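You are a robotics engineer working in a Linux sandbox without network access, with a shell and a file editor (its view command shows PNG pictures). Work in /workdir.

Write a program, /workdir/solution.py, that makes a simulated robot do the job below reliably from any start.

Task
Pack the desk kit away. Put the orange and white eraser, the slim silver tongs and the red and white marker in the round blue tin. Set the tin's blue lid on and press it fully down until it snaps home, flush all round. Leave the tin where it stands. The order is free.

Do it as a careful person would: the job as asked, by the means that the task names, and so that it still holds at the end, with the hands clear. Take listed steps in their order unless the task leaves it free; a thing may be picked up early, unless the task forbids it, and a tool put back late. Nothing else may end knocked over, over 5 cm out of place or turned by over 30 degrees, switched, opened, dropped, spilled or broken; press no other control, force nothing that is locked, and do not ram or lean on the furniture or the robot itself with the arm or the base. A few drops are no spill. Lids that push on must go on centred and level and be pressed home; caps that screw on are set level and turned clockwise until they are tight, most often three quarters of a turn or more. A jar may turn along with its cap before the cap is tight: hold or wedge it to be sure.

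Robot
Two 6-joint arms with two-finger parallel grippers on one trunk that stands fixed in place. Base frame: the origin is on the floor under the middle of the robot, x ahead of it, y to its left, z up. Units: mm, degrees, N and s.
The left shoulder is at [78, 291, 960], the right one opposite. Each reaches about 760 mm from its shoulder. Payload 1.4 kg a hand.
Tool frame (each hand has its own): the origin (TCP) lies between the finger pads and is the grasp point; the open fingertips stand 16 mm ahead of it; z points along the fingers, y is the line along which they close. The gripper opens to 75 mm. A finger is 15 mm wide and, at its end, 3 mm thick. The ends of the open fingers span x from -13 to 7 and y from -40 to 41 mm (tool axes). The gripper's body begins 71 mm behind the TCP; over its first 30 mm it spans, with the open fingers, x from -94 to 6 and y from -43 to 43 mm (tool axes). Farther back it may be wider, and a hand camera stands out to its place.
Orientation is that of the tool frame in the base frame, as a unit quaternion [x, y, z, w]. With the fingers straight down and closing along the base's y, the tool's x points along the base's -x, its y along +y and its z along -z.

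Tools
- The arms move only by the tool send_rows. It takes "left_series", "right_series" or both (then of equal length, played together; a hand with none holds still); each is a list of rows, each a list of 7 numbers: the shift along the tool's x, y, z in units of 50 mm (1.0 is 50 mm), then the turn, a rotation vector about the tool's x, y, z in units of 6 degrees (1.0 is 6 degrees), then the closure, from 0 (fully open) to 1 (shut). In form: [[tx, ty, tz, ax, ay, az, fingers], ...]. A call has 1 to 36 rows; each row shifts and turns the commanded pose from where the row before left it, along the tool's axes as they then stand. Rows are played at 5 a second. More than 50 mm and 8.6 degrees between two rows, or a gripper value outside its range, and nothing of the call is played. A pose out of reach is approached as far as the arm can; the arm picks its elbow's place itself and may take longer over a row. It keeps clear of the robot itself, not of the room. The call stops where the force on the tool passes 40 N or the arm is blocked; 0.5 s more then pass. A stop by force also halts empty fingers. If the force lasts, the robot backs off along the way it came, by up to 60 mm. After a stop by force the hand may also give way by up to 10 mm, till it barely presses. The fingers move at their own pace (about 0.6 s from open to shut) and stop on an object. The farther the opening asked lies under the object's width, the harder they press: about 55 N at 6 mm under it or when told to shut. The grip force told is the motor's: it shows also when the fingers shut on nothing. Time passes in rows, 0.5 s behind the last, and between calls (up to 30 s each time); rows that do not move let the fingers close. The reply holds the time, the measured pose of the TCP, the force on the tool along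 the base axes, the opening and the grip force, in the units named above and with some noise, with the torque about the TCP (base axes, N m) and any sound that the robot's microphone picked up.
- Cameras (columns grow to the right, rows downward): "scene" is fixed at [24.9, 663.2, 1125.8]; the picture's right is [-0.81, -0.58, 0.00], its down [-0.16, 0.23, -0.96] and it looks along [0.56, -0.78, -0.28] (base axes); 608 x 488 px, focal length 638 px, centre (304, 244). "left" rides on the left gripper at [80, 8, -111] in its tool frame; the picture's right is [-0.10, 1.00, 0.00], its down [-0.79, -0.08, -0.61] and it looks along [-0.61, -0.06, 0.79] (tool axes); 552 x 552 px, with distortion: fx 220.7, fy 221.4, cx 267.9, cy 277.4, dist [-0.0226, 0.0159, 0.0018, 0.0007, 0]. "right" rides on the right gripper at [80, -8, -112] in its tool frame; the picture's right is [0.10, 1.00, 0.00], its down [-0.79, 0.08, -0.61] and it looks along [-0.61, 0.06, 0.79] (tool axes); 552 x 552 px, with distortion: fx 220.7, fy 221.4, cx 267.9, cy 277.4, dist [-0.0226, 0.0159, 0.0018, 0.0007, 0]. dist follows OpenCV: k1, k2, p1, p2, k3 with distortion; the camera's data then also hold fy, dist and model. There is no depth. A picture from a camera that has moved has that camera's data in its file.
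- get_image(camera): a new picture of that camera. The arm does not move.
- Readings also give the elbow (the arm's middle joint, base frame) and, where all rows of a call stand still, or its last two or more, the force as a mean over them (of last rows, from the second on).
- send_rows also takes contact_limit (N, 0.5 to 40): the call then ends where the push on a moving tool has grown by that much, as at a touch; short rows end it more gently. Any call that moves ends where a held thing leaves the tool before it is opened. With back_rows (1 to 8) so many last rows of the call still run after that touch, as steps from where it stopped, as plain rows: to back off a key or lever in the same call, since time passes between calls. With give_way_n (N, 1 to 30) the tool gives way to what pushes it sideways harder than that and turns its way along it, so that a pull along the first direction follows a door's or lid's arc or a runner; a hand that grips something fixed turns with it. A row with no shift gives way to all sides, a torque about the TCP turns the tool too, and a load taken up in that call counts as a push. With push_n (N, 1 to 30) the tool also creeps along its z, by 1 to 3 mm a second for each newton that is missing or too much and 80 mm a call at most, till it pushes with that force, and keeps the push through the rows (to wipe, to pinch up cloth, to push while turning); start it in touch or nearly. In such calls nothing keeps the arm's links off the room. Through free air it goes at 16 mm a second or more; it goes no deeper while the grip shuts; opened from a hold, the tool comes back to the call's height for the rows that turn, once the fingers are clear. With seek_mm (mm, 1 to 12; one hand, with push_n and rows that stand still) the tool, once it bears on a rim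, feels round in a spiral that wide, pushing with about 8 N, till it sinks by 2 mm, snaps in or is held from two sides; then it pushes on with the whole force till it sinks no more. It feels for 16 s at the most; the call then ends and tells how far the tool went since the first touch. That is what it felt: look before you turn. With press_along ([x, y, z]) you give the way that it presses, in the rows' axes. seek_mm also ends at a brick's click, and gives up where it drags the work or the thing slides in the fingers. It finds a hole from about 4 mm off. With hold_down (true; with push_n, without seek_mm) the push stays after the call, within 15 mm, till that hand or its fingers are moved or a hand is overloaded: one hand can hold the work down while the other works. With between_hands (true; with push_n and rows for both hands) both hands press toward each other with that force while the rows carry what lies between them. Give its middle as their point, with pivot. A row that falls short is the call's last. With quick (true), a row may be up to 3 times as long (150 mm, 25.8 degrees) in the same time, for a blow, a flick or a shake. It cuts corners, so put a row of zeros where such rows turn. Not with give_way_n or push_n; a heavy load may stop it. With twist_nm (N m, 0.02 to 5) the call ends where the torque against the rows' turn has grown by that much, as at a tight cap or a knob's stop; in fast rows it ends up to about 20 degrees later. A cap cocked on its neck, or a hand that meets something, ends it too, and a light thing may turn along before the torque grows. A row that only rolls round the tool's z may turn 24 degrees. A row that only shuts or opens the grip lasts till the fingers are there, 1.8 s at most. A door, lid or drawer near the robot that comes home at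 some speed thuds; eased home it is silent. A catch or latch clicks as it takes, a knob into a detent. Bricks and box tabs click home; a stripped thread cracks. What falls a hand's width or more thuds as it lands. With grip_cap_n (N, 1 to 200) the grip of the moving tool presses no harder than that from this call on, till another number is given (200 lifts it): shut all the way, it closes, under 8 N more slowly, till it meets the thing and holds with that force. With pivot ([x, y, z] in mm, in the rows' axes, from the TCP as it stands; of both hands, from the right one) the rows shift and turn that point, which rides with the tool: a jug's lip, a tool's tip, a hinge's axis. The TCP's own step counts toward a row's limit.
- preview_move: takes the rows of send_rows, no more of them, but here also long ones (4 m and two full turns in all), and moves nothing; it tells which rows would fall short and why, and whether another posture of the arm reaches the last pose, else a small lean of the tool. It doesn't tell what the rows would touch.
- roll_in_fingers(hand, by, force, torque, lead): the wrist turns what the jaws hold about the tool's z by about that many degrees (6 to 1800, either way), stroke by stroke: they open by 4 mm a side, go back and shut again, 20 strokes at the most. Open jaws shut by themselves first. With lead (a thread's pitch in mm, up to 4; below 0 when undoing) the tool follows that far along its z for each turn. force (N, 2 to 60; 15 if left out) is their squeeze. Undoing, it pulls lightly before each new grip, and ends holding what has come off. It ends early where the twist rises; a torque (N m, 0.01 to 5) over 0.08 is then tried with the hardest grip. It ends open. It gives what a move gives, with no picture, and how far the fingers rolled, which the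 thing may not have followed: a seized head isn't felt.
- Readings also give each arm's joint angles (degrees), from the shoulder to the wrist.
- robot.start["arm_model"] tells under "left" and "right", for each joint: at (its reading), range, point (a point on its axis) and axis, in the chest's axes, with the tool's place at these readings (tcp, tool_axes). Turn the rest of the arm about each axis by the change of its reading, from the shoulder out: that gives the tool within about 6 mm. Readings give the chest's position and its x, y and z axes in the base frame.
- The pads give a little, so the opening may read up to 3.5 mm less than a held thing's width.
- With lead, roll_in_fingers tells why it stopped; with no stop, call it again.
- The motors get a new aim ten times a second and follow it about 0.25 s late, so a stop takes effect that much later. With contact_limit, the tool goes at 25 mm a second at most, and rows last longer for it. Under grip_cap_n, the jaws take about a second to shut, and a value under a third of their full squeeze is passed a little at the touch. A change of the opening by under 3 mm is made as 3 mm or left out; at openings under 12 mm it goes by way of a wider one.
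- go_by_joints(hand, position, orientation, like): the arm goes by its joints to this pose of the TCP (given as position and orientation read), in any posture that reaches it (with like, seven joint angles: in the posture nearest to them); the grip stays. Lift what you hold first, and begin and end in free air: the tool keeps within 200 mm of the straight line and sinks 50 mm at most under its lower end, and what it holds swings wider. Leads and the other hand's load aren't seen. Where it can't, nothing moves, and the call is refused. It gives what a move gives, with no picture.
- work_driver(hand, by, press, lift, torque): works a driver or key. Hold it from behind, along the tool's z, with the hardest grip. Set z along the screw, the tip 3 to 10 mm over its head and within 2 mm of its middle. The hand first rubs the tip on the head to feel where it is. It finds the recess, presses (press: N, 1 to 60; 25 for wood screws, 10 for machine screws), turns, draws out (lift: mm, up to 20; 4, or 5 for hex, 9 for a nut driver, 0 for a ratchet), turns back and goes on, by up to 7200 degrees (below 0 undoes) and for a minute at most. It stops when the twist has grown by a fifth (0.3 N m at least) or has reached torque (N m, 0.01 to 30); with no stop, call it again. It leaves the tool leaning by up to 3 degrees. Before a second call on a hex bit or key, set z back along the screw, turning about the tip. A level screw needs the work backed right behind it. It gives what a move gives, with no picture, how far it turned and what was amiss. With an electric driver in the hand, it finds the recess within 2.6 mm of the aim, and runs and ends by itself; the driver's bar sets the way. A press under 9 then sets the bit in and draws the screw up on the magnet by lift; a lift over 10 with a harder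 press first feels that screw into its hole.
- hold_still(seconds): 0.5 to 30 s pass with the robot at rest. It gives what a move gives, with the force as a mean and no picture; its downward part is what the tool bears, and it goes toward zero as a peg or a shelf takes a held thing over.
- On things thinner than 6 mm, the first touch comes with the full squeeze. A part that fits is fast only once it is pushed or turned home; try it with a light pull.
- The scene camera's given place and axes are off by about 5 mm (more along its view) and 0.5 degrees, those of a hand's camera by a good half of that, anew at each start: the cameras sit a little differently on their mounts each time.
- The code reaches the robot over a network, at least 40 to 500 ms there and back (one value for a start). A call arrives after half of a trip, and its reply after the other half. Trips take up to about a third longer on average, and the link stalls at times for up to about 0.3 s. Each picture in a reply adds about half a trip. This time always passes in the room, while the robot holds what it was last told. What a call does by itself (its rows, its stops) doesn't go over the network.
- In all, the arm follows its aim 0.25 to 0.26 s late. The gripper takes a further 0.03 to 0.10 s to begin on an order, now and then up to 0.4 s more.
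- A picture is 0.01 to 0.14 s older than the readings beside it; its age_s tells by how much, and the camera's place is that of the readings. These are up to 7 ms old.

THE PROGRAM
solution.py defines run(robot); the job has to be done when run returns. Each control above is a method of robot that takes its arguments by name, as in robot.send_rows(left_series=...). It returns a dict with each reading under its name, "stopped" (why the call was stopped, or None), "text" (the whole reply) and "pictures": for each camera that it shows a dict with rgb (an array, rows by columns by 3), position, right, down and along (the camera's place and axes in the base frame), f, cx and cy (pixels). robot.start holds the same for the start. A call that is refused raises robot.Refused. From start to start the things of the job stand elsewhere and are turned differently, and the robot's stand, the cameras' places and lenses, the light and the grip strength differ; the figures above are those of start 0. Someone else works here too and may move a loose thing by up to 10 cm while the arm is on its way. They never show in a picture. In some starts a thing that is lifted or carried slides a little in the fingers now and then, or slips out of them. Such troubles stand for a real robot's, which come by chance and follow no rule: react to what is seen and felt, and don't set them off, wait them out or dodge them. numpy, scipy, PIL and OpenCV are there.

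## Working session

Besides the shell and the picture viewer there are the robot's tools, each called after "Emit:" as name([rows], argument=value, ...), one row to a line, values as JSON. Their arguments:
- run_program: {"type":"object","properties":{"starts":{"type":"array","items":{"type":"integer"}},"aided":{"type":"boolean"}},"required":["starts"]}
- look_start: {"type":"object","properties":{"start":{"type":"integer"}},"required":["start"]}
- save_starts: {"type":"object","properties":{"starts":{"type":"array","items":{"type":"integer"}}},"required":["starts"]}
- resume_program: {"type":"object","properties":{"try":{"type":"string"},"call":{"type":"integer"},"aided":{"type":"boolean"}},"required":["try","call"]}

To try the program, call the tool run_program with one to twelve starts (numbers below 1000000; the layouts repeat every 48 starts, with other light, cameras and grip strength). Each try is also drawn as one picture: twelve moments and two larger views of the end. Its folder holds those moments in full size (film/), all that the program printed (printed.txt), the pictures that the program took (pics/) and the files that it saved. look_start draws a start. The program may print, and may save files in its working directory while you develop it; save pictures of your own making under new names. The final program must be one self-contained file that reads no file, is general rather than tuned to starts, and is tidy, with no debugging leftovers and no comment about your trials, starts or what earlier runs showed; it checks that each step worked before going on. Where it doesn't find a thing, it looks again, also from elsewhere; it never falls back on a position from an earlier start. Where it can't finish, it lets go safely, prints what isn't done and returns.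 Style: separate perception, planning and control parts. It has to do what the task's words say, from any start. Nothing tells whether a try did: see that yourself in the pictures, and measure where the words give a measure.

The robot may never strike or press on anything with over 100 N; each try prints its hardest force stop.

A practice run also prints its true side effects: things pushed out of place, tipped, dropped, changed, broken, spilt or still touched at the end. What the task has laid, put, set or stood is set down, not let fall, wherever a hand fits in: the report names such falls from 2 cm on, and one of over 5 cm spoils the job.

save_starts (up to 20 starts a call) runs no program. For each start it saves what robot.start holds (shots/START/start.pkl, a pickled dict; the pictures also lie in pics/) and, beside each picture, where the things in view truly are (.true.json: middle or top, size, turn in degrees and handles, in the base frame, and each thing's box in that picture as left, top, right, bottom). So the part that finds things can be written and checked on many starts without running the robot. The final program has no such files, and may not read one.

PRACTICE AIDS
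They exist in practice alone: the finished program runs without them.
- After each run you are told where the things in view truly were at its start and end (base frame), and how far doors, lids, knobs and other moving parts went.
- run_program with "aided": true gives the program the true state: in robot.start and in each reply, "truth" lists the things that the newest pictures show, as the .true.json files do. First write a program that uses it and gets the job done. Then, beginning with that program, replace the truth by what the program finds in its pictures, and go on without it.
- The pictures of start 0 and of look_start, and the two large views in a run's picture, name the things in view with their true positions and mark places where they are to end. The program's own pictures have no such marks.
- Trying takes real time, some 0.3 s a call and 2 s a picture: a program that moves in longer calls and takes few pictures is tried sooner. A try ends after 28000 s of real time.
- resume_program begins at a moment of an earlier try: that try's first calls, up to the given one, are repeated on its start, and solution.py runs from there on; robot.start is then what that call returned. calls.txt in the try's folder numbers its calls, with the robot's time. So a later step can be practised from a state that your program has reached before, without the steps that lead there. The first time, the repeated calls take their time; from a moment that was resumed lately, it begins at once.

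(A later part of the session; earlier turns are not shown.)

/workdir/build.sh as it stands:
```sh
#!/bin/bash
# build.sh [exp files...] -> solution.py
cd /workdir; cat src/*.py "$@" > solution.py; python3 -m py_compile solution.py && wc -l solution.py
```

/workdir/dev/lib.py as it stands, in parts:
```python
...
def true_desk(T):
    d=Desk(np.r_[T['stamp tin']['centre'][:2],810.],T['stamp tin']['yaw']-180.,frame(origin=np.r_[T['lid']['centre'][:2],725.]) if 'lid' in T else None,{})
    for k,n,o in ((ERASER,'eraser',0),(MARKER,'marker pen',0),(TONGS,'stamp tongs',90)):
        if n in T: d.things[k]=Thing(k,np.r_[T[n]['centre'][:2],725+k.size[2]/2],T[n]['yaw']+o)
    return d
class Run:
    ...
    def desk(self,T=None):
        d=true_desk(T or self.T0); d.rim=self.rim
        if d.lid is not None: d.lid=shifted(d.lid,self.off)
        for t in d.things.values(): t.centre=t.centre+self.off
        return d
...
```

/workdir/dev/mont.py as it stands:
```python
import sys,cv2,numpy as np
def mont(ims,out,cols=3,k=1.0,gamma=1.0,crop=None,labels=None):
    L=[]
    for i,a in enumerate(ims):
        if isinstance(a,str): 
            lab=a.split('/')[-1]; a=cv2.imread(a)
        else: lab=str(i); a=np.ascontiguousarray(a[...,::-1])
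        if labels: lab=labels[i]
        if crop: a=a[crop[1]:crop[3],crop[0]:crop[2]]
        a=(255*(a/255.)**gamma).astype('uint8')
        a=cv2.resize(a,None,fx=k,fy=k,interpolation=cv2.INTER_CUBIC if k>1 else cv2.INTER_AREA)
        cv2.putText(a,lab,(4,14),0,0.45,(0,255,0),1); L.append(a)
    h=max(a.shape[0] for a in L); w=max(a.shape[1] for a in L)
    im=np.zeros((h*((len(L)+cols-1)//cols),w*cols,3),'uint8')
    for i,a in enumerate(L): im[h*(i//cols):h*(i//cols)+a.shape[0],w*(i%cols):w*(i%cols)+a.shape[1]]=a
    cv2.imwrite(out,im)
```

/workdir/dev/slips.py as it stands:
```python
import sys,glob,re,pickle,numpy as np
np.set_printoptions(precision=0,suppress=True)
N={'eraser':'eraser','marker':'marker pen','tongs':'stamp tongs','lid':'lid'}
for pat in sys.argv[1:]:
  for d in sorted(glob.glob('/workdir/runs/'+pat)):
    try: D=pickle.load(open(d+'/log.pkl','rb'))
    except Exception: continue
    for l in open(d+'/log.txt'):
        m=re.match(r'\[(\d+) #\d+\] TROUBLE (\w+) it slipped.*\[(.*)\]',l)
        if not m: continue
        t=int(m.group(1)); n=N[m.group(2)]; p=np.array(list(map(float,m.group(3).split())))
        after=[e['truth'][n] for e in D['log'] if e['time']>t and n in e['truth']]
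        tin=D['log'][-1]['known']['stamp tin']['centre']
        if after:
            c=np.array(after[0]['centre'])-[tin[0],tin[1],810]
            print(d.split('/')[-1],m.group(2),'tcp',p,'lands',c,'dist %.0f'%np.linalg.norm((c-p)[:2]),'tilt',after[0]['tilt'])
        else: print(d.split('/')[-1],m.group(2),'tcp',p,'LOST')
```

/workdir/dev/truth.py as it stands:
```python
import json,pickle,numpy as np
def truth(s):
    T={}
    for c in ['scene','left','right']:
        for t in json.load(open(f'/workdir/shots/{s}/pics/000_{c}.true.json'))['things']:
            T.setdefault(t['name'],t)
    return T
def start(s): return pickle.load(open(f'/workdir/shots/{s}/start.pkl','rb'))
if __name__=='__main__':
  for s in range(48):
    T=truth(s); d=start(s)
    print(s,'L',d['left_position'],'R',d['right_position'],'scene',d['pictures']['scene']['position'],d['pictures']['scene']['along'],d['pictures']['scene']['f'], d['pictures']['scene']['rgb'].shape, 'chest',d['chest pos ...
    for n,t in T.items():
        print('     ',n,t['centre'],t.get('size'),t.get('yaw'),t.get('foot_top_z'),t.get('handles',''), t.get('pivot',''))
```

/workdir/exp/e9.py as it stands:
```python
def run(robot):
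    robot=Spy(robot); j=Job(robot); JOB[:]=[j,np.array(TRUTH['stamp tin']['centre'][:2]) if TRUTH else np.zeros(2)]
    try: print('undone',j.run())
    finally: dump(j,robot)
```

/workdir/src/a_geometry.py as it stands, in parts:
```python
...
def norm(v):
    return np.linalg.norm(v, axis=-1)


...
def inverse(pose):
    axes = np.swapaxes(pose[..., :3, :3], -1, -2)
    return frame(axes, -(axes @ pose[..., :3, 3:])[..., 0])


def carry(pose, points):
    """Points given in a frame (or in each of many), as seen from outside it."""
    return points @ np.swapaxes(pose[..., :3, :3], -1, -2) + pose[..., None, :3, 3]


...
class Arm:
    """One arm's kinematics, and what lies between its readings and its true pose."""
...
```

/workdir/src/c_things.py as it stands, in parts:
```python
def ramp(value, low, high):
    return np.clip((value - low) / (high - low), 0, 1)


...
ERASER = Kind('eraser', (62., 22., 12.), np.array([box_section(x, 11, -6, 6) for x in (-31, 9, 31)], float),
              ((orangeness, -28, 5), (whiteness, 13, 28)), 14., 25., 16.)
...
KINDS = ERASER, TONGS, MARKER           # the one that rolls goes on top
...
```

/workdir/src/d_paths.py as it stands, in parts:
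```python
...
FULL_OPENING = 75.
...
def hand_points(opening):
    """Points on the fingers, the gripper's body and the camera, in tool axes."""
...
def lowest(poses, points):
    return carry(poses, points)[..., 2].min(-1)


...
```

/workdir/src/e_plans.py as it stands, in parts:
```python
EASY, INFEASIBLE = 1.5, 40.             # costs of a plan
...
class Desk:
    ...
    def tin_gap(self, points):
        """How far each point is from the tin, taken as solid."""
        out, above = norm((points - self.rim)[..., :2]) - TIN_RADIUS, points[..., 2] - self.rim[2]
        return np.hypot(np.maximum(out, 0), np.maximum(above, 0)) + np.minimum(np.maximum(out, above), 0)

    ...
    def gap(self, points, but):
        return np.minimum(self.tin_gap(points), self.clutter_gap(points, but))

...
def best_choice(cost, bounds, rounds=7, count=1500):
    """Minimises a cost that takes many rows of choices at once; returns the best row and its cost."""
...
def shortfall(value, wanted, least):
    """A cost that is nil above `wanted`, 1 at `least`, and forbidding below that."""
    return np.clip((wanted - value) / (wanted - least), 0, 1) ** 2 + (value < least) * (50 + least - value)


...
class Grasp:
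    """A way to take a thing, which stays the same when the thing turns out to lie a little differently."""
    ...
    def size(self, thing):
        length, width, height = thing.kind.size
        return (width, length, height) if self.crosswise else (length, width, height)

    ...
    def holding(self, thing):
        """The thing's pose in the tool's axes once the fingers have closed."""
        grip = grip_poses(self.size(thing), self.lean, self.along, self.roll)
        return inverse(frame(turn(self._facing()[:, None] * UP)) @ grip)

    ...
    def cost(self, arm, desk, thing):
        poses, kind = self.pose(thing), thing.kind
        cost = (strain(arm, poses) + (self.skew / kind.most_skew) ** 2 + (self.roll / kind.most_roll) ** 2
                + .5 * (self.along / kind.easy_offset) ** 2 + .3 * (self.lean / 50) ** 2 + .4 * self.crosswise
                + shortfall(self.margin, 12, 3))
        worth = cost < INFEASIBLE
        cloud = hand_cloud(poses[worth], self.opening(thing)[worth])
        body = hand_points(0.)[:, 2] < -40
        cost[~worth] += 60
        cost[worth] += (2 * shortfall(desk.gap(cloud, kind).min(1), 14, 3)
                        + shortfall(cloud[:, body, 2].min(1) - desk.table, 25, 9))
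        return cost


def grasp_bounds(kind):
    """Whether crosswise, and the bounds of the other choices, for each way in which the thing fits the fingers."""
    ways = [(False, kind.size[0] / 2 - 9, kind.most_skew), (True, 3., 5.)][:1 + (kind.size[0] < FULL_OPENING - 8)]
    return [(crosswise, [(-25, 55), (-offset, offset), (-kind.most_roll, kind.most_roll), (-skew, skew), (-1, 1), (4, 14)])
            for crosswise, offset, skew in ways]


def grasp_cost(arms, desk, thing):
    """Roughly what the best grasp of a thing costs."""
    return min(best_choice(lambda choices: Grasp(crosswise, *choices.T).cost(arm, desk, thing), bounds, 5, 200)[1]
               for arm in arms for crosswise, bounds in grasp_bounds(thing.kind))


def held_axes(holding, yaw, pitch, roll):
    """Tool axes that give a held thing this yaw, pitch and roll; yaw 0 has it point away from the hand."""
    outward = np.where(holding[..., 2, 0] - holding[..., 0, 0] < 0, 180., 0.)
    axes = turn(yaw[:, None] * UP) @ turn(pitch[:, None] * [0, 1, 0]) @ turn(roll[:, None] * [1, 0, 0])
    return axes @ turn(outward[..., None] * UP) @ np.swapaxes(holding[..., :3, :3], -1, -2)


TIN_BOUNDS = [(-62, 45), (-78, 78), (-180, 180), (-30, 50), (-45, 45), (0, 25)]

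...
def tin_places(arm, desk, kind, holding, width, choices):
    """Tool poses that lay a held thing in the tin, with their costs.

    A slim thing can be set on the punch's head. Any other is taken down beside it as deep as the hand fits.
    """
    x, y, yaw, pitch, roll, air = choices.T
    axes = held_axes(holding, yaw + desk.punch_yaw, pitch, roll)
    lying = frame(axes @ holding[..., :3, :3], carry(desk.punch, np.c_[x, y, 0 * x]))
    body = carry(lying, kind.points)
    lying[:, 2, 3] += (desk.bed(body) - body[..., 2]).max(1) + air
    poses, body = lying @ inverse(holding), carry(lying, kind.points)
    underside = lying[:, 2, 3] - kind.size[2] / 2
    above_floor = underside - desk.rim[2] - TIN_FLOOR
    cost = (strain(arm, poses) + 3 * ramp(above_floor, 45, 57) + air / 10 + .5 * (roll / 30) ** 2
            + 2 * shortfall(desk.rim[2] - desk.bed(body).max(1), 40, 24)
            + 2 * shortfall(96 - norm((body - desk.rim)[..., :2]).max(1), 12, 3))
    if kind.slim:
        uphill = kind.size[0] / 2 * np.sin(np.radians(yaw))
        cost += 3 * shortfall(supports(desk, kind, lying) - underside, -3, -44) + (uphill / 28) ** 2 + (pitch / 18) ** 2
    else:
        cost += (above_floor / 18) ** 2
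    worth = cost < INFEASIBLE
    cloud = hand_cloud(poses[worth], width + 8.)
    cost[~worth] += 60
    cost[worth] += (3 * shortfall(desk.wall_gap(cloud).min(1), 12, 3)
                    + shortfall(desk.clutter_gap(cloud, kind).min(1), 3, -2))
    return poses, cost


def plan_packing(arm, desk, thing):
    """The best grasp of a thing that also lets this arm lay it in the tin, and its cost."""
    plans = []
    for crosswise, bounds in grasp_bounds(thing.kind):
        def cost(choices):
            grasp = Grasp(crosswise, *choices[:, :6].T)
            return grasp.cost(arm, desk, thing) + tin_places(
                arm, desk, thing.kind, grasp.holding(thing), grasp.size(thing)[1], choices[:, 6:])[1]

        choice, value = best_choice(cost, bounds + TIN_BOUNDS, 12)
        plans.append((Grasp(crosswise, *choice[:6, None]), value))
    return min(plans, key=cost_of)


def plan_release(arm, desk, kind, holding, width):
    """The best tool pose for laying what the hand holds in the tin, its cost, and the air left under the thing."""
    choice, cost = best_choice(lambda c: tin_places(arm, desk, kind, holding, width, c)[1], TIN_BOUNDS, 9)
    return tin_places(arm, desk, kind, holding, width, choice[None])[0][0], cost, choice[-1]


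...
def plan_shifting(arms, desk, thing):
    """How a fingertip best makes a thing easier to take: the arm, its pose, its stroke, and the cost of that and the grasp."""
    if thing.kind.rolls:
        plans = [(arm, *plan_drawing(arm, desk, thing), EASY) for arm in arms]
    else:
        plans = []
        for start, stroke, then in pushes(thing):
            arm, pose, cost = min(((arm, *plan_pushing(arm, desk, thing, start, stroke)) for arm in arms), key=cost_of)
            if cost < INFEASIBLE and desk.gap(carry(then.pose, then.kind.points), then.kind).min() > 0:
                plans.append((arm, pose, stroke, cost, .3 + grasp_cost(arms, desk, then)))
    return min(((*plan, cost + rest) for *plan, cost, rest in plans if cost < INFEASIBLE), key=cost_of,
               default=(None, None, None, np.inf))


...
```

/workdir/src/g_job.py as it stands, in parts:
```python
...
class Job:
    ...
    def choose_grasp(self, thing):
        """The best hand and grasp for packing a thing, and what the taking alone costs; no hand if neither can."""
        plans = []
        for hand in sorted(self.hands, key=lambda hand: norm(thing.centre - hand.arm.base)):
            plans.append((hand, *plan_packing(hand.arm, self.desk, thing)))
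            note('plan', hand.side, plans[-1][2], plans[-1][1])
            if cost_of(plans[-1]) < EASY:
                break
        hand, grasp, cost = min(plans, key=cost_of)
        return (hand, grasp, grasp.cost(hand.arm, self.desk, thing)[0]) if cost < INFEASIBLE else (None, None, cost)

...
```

View /workdir/pics/t98.png

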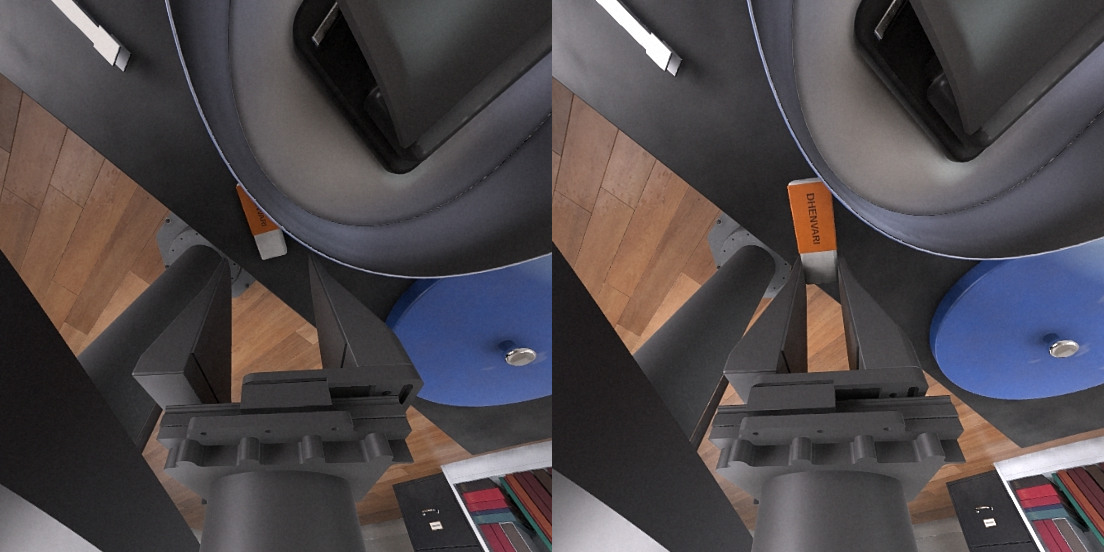

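```bash
cd /workdir && python3 - <<'EOF'
p='src/e_plans.py'; s=open(p).read()
s=s.replace('''        body = hand_points(0.)[:, 2] < -40
        cost[~worth] += 60
        cost[worth] += (2 * shortfall(desk.gap(cloud, kind).min(1), 14, 3)
''','''        body = hand_points(0.)[:, 2] < -40
        turned = carry((poses @ self.holding(thing))[worth], kind.points)
        cost[~worth] += 60
        cost[worth] += (2 * shortfall(desk.gap(cloud, kind).min(1), 14, 3) + 4 * ramp(desk.tin_gap(turned).min(1), 2, -8)
''')
old=s[s.index("def grasp_bounds"):s.index("def held_axes")]
new='''def grasp_bounds(kind):
    """Whether crosswise, and the bounds of the other choices, for each way in which the thing fits the fingers."""
    ways = [(False, kind.size[0] / 2 - 11, kind.most_roll, kind.most_skew)]
    if kind.size[0] < FULL_OPENING - 8:
        ways.append((True, 3., 5., 5.))
    return [(crosswise, [(-25, 55), (-offset, offset), (-roll, roll), (-skew, skew), (-1, 1), (4, 14)])
            for crosswise, offset, roll, skew in ways]


def grasp_cost(arms, desk, thing):
    """Roughly what the best grasp of a thing costs."""
    return min(best_choice(lambda choices: Grasp(crosswise, *choices.T).cost(arm, desk, thing), bounds, 5, 200)[1]
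               for arm in arms for crosswise, bounds in grasp_bounds(thing.kind))


'''
s=s.replace(old,new)
s=s.replace("cost += (above_floor / 18) ** 2","cost += (above_floor / 24) ** 2")
s=s.replace("plans.append((arm, pose, stroke, cost, .3 + grasp_cost(arms, desk, then)))","plans.append((arm, pose, stroke, cost, .8 + grasp_cost(arms, desk, then)))")
open(p,'w').write(s)
p='src/g_job.py'; s=open(p).read()
s=s.replace('''"""The best hand and grasp for packing a thing, and what the taking alone costs; no hand if neither can."""''','''"""The best hand and grasp for packing a thing, and how hard it is to take; no hand if neither can."""''')
s=s.replace("return (hand, grasp, grasp.cost(hand.arm, self.desk, thing)[0]) if cost < INFEASIBLE else (None, None, cost)","return (hand, grasp, grasp_cost([hand.arm], self.desk, thing)) if cost < INFEASIBLE else (None, None, cost)")
open(p,'w').write(s)
EOF
cd dev && cat > t99.py <<'EOF'
from lib import *
from multiprocessing import Pool
def f(s):
    d=true_desk(truth(s)); out=f'{s:2d} '
    arms=[Arm(start(s),side) for side in ('left','right')]
    for k in KINDS:
        th=d.things[k]; res=[]
        for a in sorted(arms,key=lambda a:norm(th.centre-a.base)):
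            g,c=plan_packing(a,d,th); res.append((c,a.sign,a,g))
            if c<EASY or (k is not ERASER and c<4): break
        c,side,a,g=min(res,key=lambda r:r[0]); H=g.holding(th)[0]
        gc=grasp_cost([a],d,th)
        out+=f'| {k.name[0]}{"l" if side>0 else "r"} {c:.1f} g{gc:.1f} '
        if gc>EASY:
            p=plan_shifting(arms,d,th)
            if p[-1]<gc: out+=f'SHIFT {p[-1]:.1f} '
        if k is ERASER:
            goal,rc,air=plan_release(a,d,k,H,g.size(th)[1]); P=inverse(d.punch)@goal@H
            out+=f'y{P[1,3]:.0f} f{P[2,3]+75:.0f} low{lowest(P,k.points)+81:.0f} a{g.along[0]:.0f} r{g.roll[0]:.0f}{"X" if g.crosswise else ""} '
        del d.things[k]
    return out
if __name__=='__main__':
    with Pool(2) as p: print('\n'.join(p.map(f,range(48),1)))
EOF
time python3 t99.py
```

```text
 0 | er 2.9 g0.0 y-53 f36 low22 a13 r-5 | tl 0.9 g0.0 | ml 1.2 g0.1 
 1 | er 2.6 g0.3 y-65 f25 low12 a-5 r-4 | tl 1.0 g0.0 | ml 1.2 g0.1 
 2 | el 2.9 g0.2 y-53 f37 low33 a-3 r1 | tl 0.5 g0.1 | ml 0.9 g0.2 
 3 | er 2.6 g0.2 y-52 f37 low32 a-3 r-7 | tl 1.8 g0.1 | ml 2.0 g0.2 
 4 | el 2.7 g0.0 y-63 f29 low24 a-5 r-1 | tl 0.5 g0.0 | ml 1.2 g0.4 
 5 | el 2.1 g0.4 y-47 f13 low10 a3 r3X | tl 1.2 g0.6 | ml 0.3 g0.0 
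 6 | er 2.4 g0.2 y-55 f33 low19 a-8 r-4 | tl 0.8 g0.6 | ml 1.0 g0.2 
 7 | er 3.3 g0.5 y-53 f37 low33 a5 r-12 | tl 1.3 g0.0 | ml 1.5 g0.1 
 8 | er 2.6 g0.3 y-64 f20 low2 a-15 r-4 | tl 1.0 g0.0 | ml 1.2 g0.0 
 9 | er 2.6 g0.5 y-53 f31 low16 a8 r-6 | tl 3.3 g2.8 SHIFT 1.6 | ml 1.2 g0.0 
10 | el 2.5 g0.1 y-62 f33 low24 a11 r1 | tl 0.6 g0.0 | ml 1.1 g0.2 
11 | el 2.7 g0.2 y-64 f26 low12 a-6 r2 | tl 0.4 g0.0 | ml 0.7 g0.2 
12 | el 2.6 g0.1 y-64 f22 low3 a-7 r4 | tl 0.4 g0.0 | ml 0.7 g0.0 
13 | el 2.9 g0.2 y-53 f35 low30 a-1 r1X | tl 0.4 g0.0 | ml 0.7 g0.2 
14 | er 2.5 g0.0 y-55 f33 low23 a-6 r2 | tl 0.7 g0.0 | ml 0.9 g0.0 
15 | er 2.6 g0.2 y-64 f25 low12 a-3 r-2 | tl 0.8 g0.0 | ml 0.9 g0.0 
16 | er 2.5 g0.5 y-53 f31 low14 a6 r-6 | tl 1.0 g0.0 | ml 0.7 g0.0 
17 | el 2.5 g0.0 y-63 f29 low12 a18 r-5 | tl 0.9 g0.0 | ml 1.1 g0.0 
18 | er 2.5 g0.4 y-56 f31 low17 a-12 r-5 | tl 0.8 g0.0 | ml 1.2 g0.2 
19 | er 3.0 g0.0 y-63 f33 low27 a-2 r2 | tl 1.2 g0.0 | ml 1.4 g0.0 
20 | el 5.1 g0.5 y-55 f41 low38 a-6 r9 | tl 1.0 g0.0 | ml 2.5 g1.8 SHIFT 1.5 
21 | er 3.2 g0.0 y-52 f38 low22 a10 r-4 | tl 0.8 g0.0 | ml 1.0 g0.4 
22 | el 2.5 g0.1 y-62 f32 low26 a9 r-1 | tl 0.6 g0.0 | ml 1.6 g0.2 
23 | el 2.8 g0.1 y-62 f34 low24 a7 r-1 | tl 0.8 g0.0 | ml 1.1 g0.1 
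24 | el 2.1 g0.0 y-62 f26 low12 a15 r-3 | tl 0.5 g0.0 | ml 0.7 g0.0 
25 | el 2.4 g0.1 y-61 f30 low25 a11 r-1 | tl 0.4 g0.0 | ml 0.8 g0.0 
26 | er 2.2 g0.4 y-65 f20 low2 a-12 r-4 | tl 1.2 g0.0 | ml 1.4 g0.1 
27 | er 2.2 g0.0 y-56 f29 low13 a6 r-2 | tl 0.9 g0.0 | ml 0.8 g0.0 
28 | el 2.5 g0.1 y-64 f29 low25 a-9 r-5 | tl 0.6 g0.0 | ml 1.1 g0.2 
29 | er 3.2 g0.0 y-52 f38 low22 a14 r-0 | tl 2.2 g1.5 | ml 1.1 g0.1 
30 | el 2.3 g0.0 y-64 f21 low4 a15 r6 | tl 0.5 g0.0 | ml 0.8 g0.2 
31 | el 2.9 g0.0 y-62 f34 low23 a11 r-5 | tl 1.4 g0.7 | ml 1.8 g1.4 
32 | el 2.8 g0.1 y-62 f34 low23 a10 r-4 | tl 0.6 g0.0 | ml 0.9 g0.1 
33 | er 2.6 g0.4 y-62 f31 low25 a-4 r-9 | tl 0.9 g0.0 | ml 1.0 g0.1 
34 | er 3.1 g0.1 y-63 f32 low26 a1 r-3 | tl 0.9 g0.0 | ml 1.3 g0.4 
35 | er 4.6 g0.0 y-53 f39 low22 a18 r-7 | tl 2.3 g0.1 | ml 3.2 g1.0 
36 | el 2.8 g0.2 y-54 f36 low28 a-5 r-2 | tl 0.6 g0.0 | ml 2.6 g1.9 SHIFT 1.5 
37 | er 2.7 g0.3 y-64 f24 low13 a-3 r-6 | tl 0.7 g0.0 | ml 1.2 g0.2 
38 | er 3.0 g0.0 y-54 f37 low22 a11 r-5 | tl 1.4 g0.0 | ml 1.7 g0.7 
39 | er 2.0 g0.1 y-56 f27 low12 a4 r-5 | tr 0.5 g0.0 | ml 1.5 g0.0 
40 | er 4.8 g0.4 y-49 f43 low29 a11 r-9 | tl 5.8 g0.0 | ml 6.7 g0.8 
41 | er 4.4 g0.0 y-52 f40 low22 a12 r-7 | tl 2.9 g0.3 | ml 2.7 g0.1 
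42 | el 2.8 g0.1 y-64 f30 low12 a13 r1 | tl 0.6 g0.0 | ml 1.3 g1.0 
43 | el 1.8 g0.0 y-64 f28 low12 a8 r-5 | tl 0.5 g0.0 | ml 0.6 g0.0 
44 | er 2.7 g0.0 y-52 f32 low17 a3 r-1 | tl 0.6 g0.1 | ml 0.8 g0.3 
45 | er 3.6 g0.5 y-64 f24 low12 a-8 r-10 | tl 0.9 g0.1 | ml 1.0 g0.1 
46 | el 2.4 g0.1 y-57 f30 low23 a11 r-0 | tl 0.5 g0.0 | ml 0.7 g0.3 
47 | er 3.8 g0.1 y-52 f39 low23 a14 r-4 | tl 1.6 g0.2 | ml 5.7 g4.1 SHIFT 1.5 
real	8m59.983s
user	15m55.812s
sys	1m34.655s
```

```bash
cd /workdir && sed -i 's|cost += (above_floor / 24) \*\* 2|cost += (above_floor / 16) ** 2|' src/e_plans.py && cd dev && cat > t100.py <<'EOF'
from lib import *
from multiprocessing import Pool
from scipy.optimize import differential_evolution
def de(cost,bounds,n=300,gens=120,seed=0):
    r=np.random.default_rng(seed); low,high=np.array(bounds,float).T
    X=r.uniform(low,high,(20*n,len(low))); C=cost(X); o=np.argsort(C)[:n]; X,C=X[o],C[o]
    for g in range(gens):
        top=np.argsort(C)[r.integers(0,n//8,n)]; a,b=r.integers(0,n,(2,n)); F=r.uniform(.3,.9,(n,1))
        V=X+F*(X[top]-X+X[a]-X[b]); V=np.clip(np.where(r.random(X.shape)<.9,V,X),low,high)
        c=cost(V); w=c<C; X[w],C[w]=V[w],c[w]
    return X[C.argmin()],C.min()
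def f(s):
    d=true_desk(truth(s)); out=f'{s:2d} '; k=ERASER; th=d.things[k]
    for name,opt in (('old',lambda c,b:best_choice(c,b,12)),('de',lambda c,b:de(c,b,200,90)),('DE',lambda c,b:de(c,b,400,200))):
        res=[]; t0=time.time()
        for side in ('left','right'):
            a=Arm(start(s),side)
            for cw,bounds in grasp_bounds(k):
                def cost(ch):
                    g=Grasp(cw,*ch[:,:6].T); return g.cost(a,d,th)+tin_places(a,d,k,g.holding(th),g.size(th)[1],ch[:,6:])[1]
                ch,v=opt(cost,bounds+TIN_BOUNDS); res.append((v,side,cw,ch,a))
        v,side,cw,ch,a=min(res,key=lambda r:r[0]); g=Grasp(cw,*ch[:6,None]); H=g.holding(th)
        P=inverse(d.punch)@tin_places(a,d,k,H,g.size(th)[1],ch[None,6:])[0][0]@H[0]
        out+=f'| {name} {time.time()-t0:.0f}s {side[0]}{"X" if cw else ""} {v:.1f} x{P[0,3]:.0f} y{P[1,3]:.0f} f{P[2,3]+75:.0f} low{lowest(P,k.points)+81:.0f} '
        if name=='DE': out+=str(ch.round())
    return out
if __name__=='__main__':
    with Pool(2) as p: print('\n'.join(p.map(f,[0,2,3,13,20,29,35,40],1)))
EOF
time python3 t100.py
```

```text
 0 | old 14s r 4.4 x11 y-67 f21 low4 | de 13s r 4.2 x4 y-60 f28 low12 | DE 59s l 4.4 x-22 y-59 f25 low7 [ 17.  20.   4.   0.   1.  12. -22. -59. -18. -30. -26.   0.]
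 2 | old 16s l 3.9 x-5 y-66 f21 low4 | de 14s l 4.8 x17 y-63 f29 low21 | DE 62s l 3.0 x2 y-63 f19 low2 [ 43. -17.  -5.   0.   1.  12.   2. -63.   8.  27. -22.   0.]
 3 | old 16s r 4.6 x21 y-64 f26 low12 | de 14s r 4.1 x10 y-62 f22 low12 | DE 55s r 4.2 x2 y-60 f27 low12 [ 11.  18.  -8.  -1.  -1.  11.   2. -60.  -9. -30.  -4.   0.]
13 | old 17s lX 4.4 x-3 y-59 f15 low11 | de 14s l 3.6 x-5 y-64 f20 low3 | DE 57s l 2.9 x-12 y-66 f18 low0 [ -5.  16.   2.  -9.  -1.  11. -12. -66.  -8. -30. -21.   0.]
20 | old 14s l 7.4 x4 y-61 f33 low28 | de 14s l 7.2 x19 y-62 f33 low26 | DE 58s l 5.4 x17 y-63 f24 low12 [ 43. -17.   8.   7.  -0.   8.  17. -63.  14.  12. -43.   0.]
29 | old 15s l 5.4 x-23 y-58 f31 low20 | de 16s l 4.5 x-18 y-61 f25 low8 | DE 62s l 4.4 x-19 y-58 f25 low7 [ 17.  20.  -5.  -0.   1.  13. -19. -58. -14. -30. -17.   1.]
35 | old 15s r 7.6 x-3 y-56 f35 low17 | de 14s r 7.1 x0 y-56 f35 low17 | DE 46s r 7.1 x0 y-56 f35 low17 [ 23.  20.  -6.   0.   0.  13.   0. -56.  41. -30. -24.   0.]
40 | old 14s r 7.9 x2 y-56 f35 low19 | de 12s r 7.3 x-2 y-56 f33 low17 | DE 45s r 7.3 x-1 y-56 f33 low17 [ 22.  20. -14.   0.   1.   9.  -1. -56.  36. -30. -13.   0.]
real	5m43.882s
user	10m45.848s
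sys	0m16.919s
```

```bash
cd /workdir && sed -i 's|(-180, 180), (-30, 50), (-45, 45), (0, 25)\]|(-180, 180), (-55, 40), (-45, 45), (0, 15)]|' src/e_plans.py && cd dev && cat > t101.py <<'EOF'
from lib import *
from multiprocessing import Pool
def de(cost,bounds,n=300,gens=120,seed=0,elite=8):
    r=np.random.default_rng(seed); low,high=np.array(bounds,float).T
    X=r.uniform(low,high,(30*n,len(low))); C=cost(X); o=np.argsort(C)[:n]; X,C=X[o],C[o]
    for g in range(gens):
        top=np.argsort(C)[r.integers(0,n//elite,n)]; a,b=r.integers(0,n,(2,n)); F=r.uniform(.2,.8,(n,1))
        V=X+F*(X[top]-X+X[a]-X[b]); V=np.clip(np.where(r.random(X.shape)<.9,V,X),low,high)
        c=cost(V); w=c<C; X[w],C[w]=V[w],c[w]
    return X[C.argmin()],C.min()
def f(s):
    d=true_desk(truth(s)); out=f'{s:2d} '; k=ERASER; th=d.things[k]
    for name,opt in (('old',lambda c,b:best_choice(c,b,12)),('long',lambda c,b:best_choice(c,b,36,1000)),('de',lambda c,b:de(c,b,200,160))):
        res=[]; t0=time.time()
        for side in ('left','right'):
            a=Arm(start(s),side)
            for cw,bounds in grasp_bounds(k):
                def cost(ch):
                    g=Grasp(cw,*ch[:,:6].T); return g.cost(a,d,th)+tin_places(a,d,k,g.holding(th),g.size(th)[1],ch[:,6:])[1]
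                ch,v=opt(cost,bounds+TIN_BOUNDS); res.append((v,side,cw,ch,a))
        v,side,cw,ch,a=min(res,key=lambda r:r[0]); g=Grasp(cw,*ch[:6,None]); H=g.holding(th)
        P=inverse(d.punch)@tin_places(a,d,k,H,g.size(th)[1],ch[None,6:])[0][0]@H[0]
        out+=f'| {name} {time.time()-t0:.0f}s {side[0]}{"X" if cw else ""} {v:.1f} x{P[0,3]:.0f} y{P[1,3]:.0f} f{P[2,3]+75:.0f} low{lowest(P,k.points)+81:.0f} '
        if name=='de': out+=str(ch.round())
    return out
if __name__=='__main__':
    with Pool(2) as p: print('\n'.join(p.map(f,[0,2,3,13,20,29,35,40,41,47],1)))
EOF
time python3 t101.py
```

```text
 0 | old 18s r 3.4 x12 y-66 f25 low-0 | long 26s r 3.2 x-8 y-59 f22 low-0 | de 24s r 3.1 x-10 y-58 f22 low0 [-24.  18.  -6.   6.  -0.  12. -10. -58.  76. -52.  -2.   0.]
 2 | old 18s r 3.1 x-6 y-58 f22 low-0 | long 27s r 3.0 x-7 y-58 f23 low0 | de 25s r 2.9 x-11 y-58 f23 low0 [-25.  18.  -3.  -0.  -1.  12. -11. -58.  77. -53.  -3.   0.]
 3 | old 13s r 3.6 x-1 y-67 f18 low-0 | long 21s r 3.2 x7 y-66 f22 low0 | de 21s r 3.9 x0 y-58 f22 low0 [-18.  19. -10.  13.  -1.  13.   0. -58.  81. -49.  -2.   0.]
13 | old 15s l 2.8 x-1 y-66 f21 low-0 | long 23s l 2.7 x-33 y-56 f19 low-0 | de 23s l 2.7 x0 y-65 f21 low0 [-12.  17.  -2.  -4.  -1.  12.   0. -65.  -1. -41. -16.   0.]
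20 | old 14s l 7.6 x8 y-60 f34 low28 | long 27s l 7.0 x10 y-62 f29 low18 | de 27s l 6.9 x10 y-63 f29 low20 [ 31.   1.  13.   0.  -1.   6.  10. -63.  14.  -8. -41.   0.]
29 | old 16s r 4.1 x-50 y-32 f23 low0 | long 28s r 4.0 x-17 y-54 f28 low4 | de 27s r 4.0 x-17 y-54 f28 low4 [-20.  19.  -4.  -0.  -0.  12. -17. -54.  64. -55. -11.   0.]
35 | old 14s r 6.9 x8 y-55 f34 low9 | long 25s r 6.3 x2 y-57 f32 low8 | de 25s r 6.3 x2 y-57 f32 low8 [  5.  20.  -7.   1.   1.  12.   2. -57.  54. -45. -27.   0.]
40 | old 13s r 7.7 x-5 y-55 f35 low19 | long 22s r 7.0 x2 y-56 f32 low11 | de 21s r 6.9 x1 y-56 f31 low10 [ 11.  20. -14.   2.   1.   8.   1. -56.  40. -41. -17.   0.]
41 | old 14s r 6.6 x-1 y-56 f33 low12 | long 25s r 5.9 x2 y-56 f30 low5 | de 23s r 5.9 x4 y-56 f29 low4 [ -6.  20. -10.   5.  -0.  13.   4. -56.  60. -53. -27.   0.]
47 | old 15s l 5.8 x-13 y-60 f31 low12 | long 25s l 5.7 x-14 y-58 f31 low12 | de 25s l 5.7 x-16 y-58 f31 low12 [ 19.  20.  -5.   0.  -1.  13. -16. -58.  -6. -34. -19.   0.]
real	5m24.800s
user	10m8.292s
sys	0m17.900s
```

```bash
cd /workdir && cat > dev/slides.py <<'EOF'
import sys,glob,re,numpy as np
n=0;out=[]
for pat in sys.argv[1:]:
  for d in sorted(glob.glob('/workdir/runs/'+pat)):
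    try: L=open(d+'/log.txt').read().split('\n')
    except: continue
    held={}
    for l in L:
        m=re.search(r'truth (held|set) (\w+) true-model\S+ \[(.*?)\] tilt (\S+) model tilt (\S+)',l)
        if m and m.group(2)!='lid':
            e=np.array(m.group(3).split(),float); dt=float(m.group(4))-float(m.group(5))
            if m.group(1)=='held': held[m.group(2)]=(e,dt)
            elif m.group(2) in held:
                n+=1; h=held[m.group(2)]
                if np.linalg.norm(e)>8 or abs(dt)>9: out.append(f"{d.split('/')[-1]} {m.group(2)} held {h[0]} {h[1]:.0f} set {e} {dt:.0f}")
print(n); print('\n'.join(out))
EOF
python3 dev/slides.py '02[68]_*' '03[135]_*'; python3 dev/slips.py '02[68]_*' '03[135]_*' | cut -c1-170 | tail -32
```

```text
166
026_start160 marker held [ 0.5 -1.9 -1.6] 21 set [-0.4  0.7  2.1] 17
026_start170 marker held [-0.4 -1.8 -0.5] 108 set [ 1.3 -2.5 -0.4] 76
028_start224 marker held [ 0.8 -2.3 -1.9] 33 set [ 2.2 -0.3 -0.1] 16
028_start230 marker held [-5.1 -4.6 -3.4] 19 set [-4.6 -2.9 -1.6] -14
028_start234 marker held [-4.7 -5.  -2.7] 20 set [-7.  -2.5  2.7] 15
031_start295 tongs held [ 0.3 -2.8  2.3] 175 set [-1.3  1.   2.5] 133
031_start295 marker held [-7.5 -3.4 -2.5] 50 set [-5.2 -3.2 -3. ] 48
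031_start308 tongs held [ 0.9 -1.2  3.2] 175 set [ 1.  -0.2  5.1] 167
031_start324 marker held [ 0.8 -0.1  0.5] 13 set [ 0.2 -0.7  1.8] 11
031_start335 marker held [ 0.9 -7.4 -1.4] 171 set [-2.1 -2.2  0.8] 151
033_start249 tongs held [-2.6 -2.2  1.7] 6 set [-2.4  1.  19.8] 9
033_start297 eraser held [ -7.9 -82.3   0.3] -0 set [  4.1 -79.4   0.3] 0
033_start297 marker held [ 37.7 -72.8   1. ] 3 set [ 72.9 -37.3   1.9] -0
033_start297 marker held [ 18.  -78.7   2.6] 91 set [  4.1 -83.6   2.7] 77
033_start345 eraser held [5.  0.7 3.1] 8 set [ 8.5 -2.5  4. ] -3
035_start293 eraser held [-8.3 -3.1  2. ] 2 set [-14.6  -2.7   4.1] -9
035_start293 marker held [-2.5 -1.9  1.2] 15 set [ 1.5 -2.5  8.5] 6
035_start301 marker held [-1.3 -3.   0.1] 35 set [ 2.3 -0.2  4.8] 10
035_start308 marker held [ 0.1  2.  -1.2] 21 set [-1.9  0.4  1.3] 21
035_start328 marker held [-1.  -4.4 -0.7] 26 set [-4.9  0.1 -0.4] -17
026_start162 eraser tcp [-123.   33.   69.] lands [-363. -253. -804.] dist 373 tilt 0
026_start170 marker tcp [ 50. 143.  72.] lands [ 33. 175. -75.] dist 36 tilt 108
028_start224 marker tcp [-13. 178. -16.] lands [-12. 175. -75.] dist 4 tilt 54
028_start224 marker tcp [  3. 182. -24.] lands [-13. 173. -75.] dist 18 tilt 36
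028_start224 lid tcp [ -47. -241.    1.] lands [ -50. -242.  -68.] dist 3 tilt 0
028_start236 tongs tcp [-76. 142. -18.] lands [-79. 132. -80.] dist 11 tilt 90
031_start291 tongs tcp [-10. 206. -29.] lands [-13. 205. -84.] dist 3 tilt 0
031_start294 marker tcp [114. 146.  62.] lands [142. 148. -76.] dist 28 tilt 0
031_start295 tongs tcp [-101.  192.  -24.] lands [-101.  191.  -84.] dist 1 tilt 0
031_start295 tongs tcp [-68. 151.  67.] lands [-101.  166.  -80.] dist 37 tilt 176
031_start295 tongs tcp [-21.  10.  69.] lands [-14. 192. -80.] dist 182 tilt 176
031_start295 lid tcp [ -44. -243.    2.] lands [ -51. -242.  -68.] dist 7 tilt 0
031_start297 lid tcp [ -21. -199.   82.] lands [ -43. -246.  -68.] dist 52 tilt 0
031_start308 tongs tcp [-30.  29.  70.] lands [-17. 183. -80.] dist 154 tilt 176
035_start294 eraser tcp [-46. -39.  50.] lands [-49. -53. -75.] dist 14 tilt 0
035_start294 tongs tcp [ 75. 129. -28.] lands [ 94. 121. -84.] dist 21 tilt 0
035_start301 marker tcp [ 57. 166. -16.] lands [ 39. 163. -76.] dist 19 tilt 18
035_start301 marker tcp [ 56. 167. -25.] lands [ 38. 163. -75.] dist 19 tilt 36
035_start308 marker tcp [  6. 231. -21.] lands [ 32. 206. -76.] dist 36 tilt 18
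```

```bash
cd /workdir && python3 - <<'EOF'
p='src/e_plans.py'; s=open(p).read()
s=s.replace("choice, value = best_choice(cost, bounds + TIN_BOUNDS, 12)","choice, value = best_choice(cost, bounds + TIN_BOUNDS, 24, 1000)")
s=s.replace("[1], TIN_BOUNDS, 9)","[1], TIN_BOUNDS, 14)")
open(p,'w').write(s)
EOF
./build.sh exp/log.py exp/e9.py
```

```text
2069 solution.py
```

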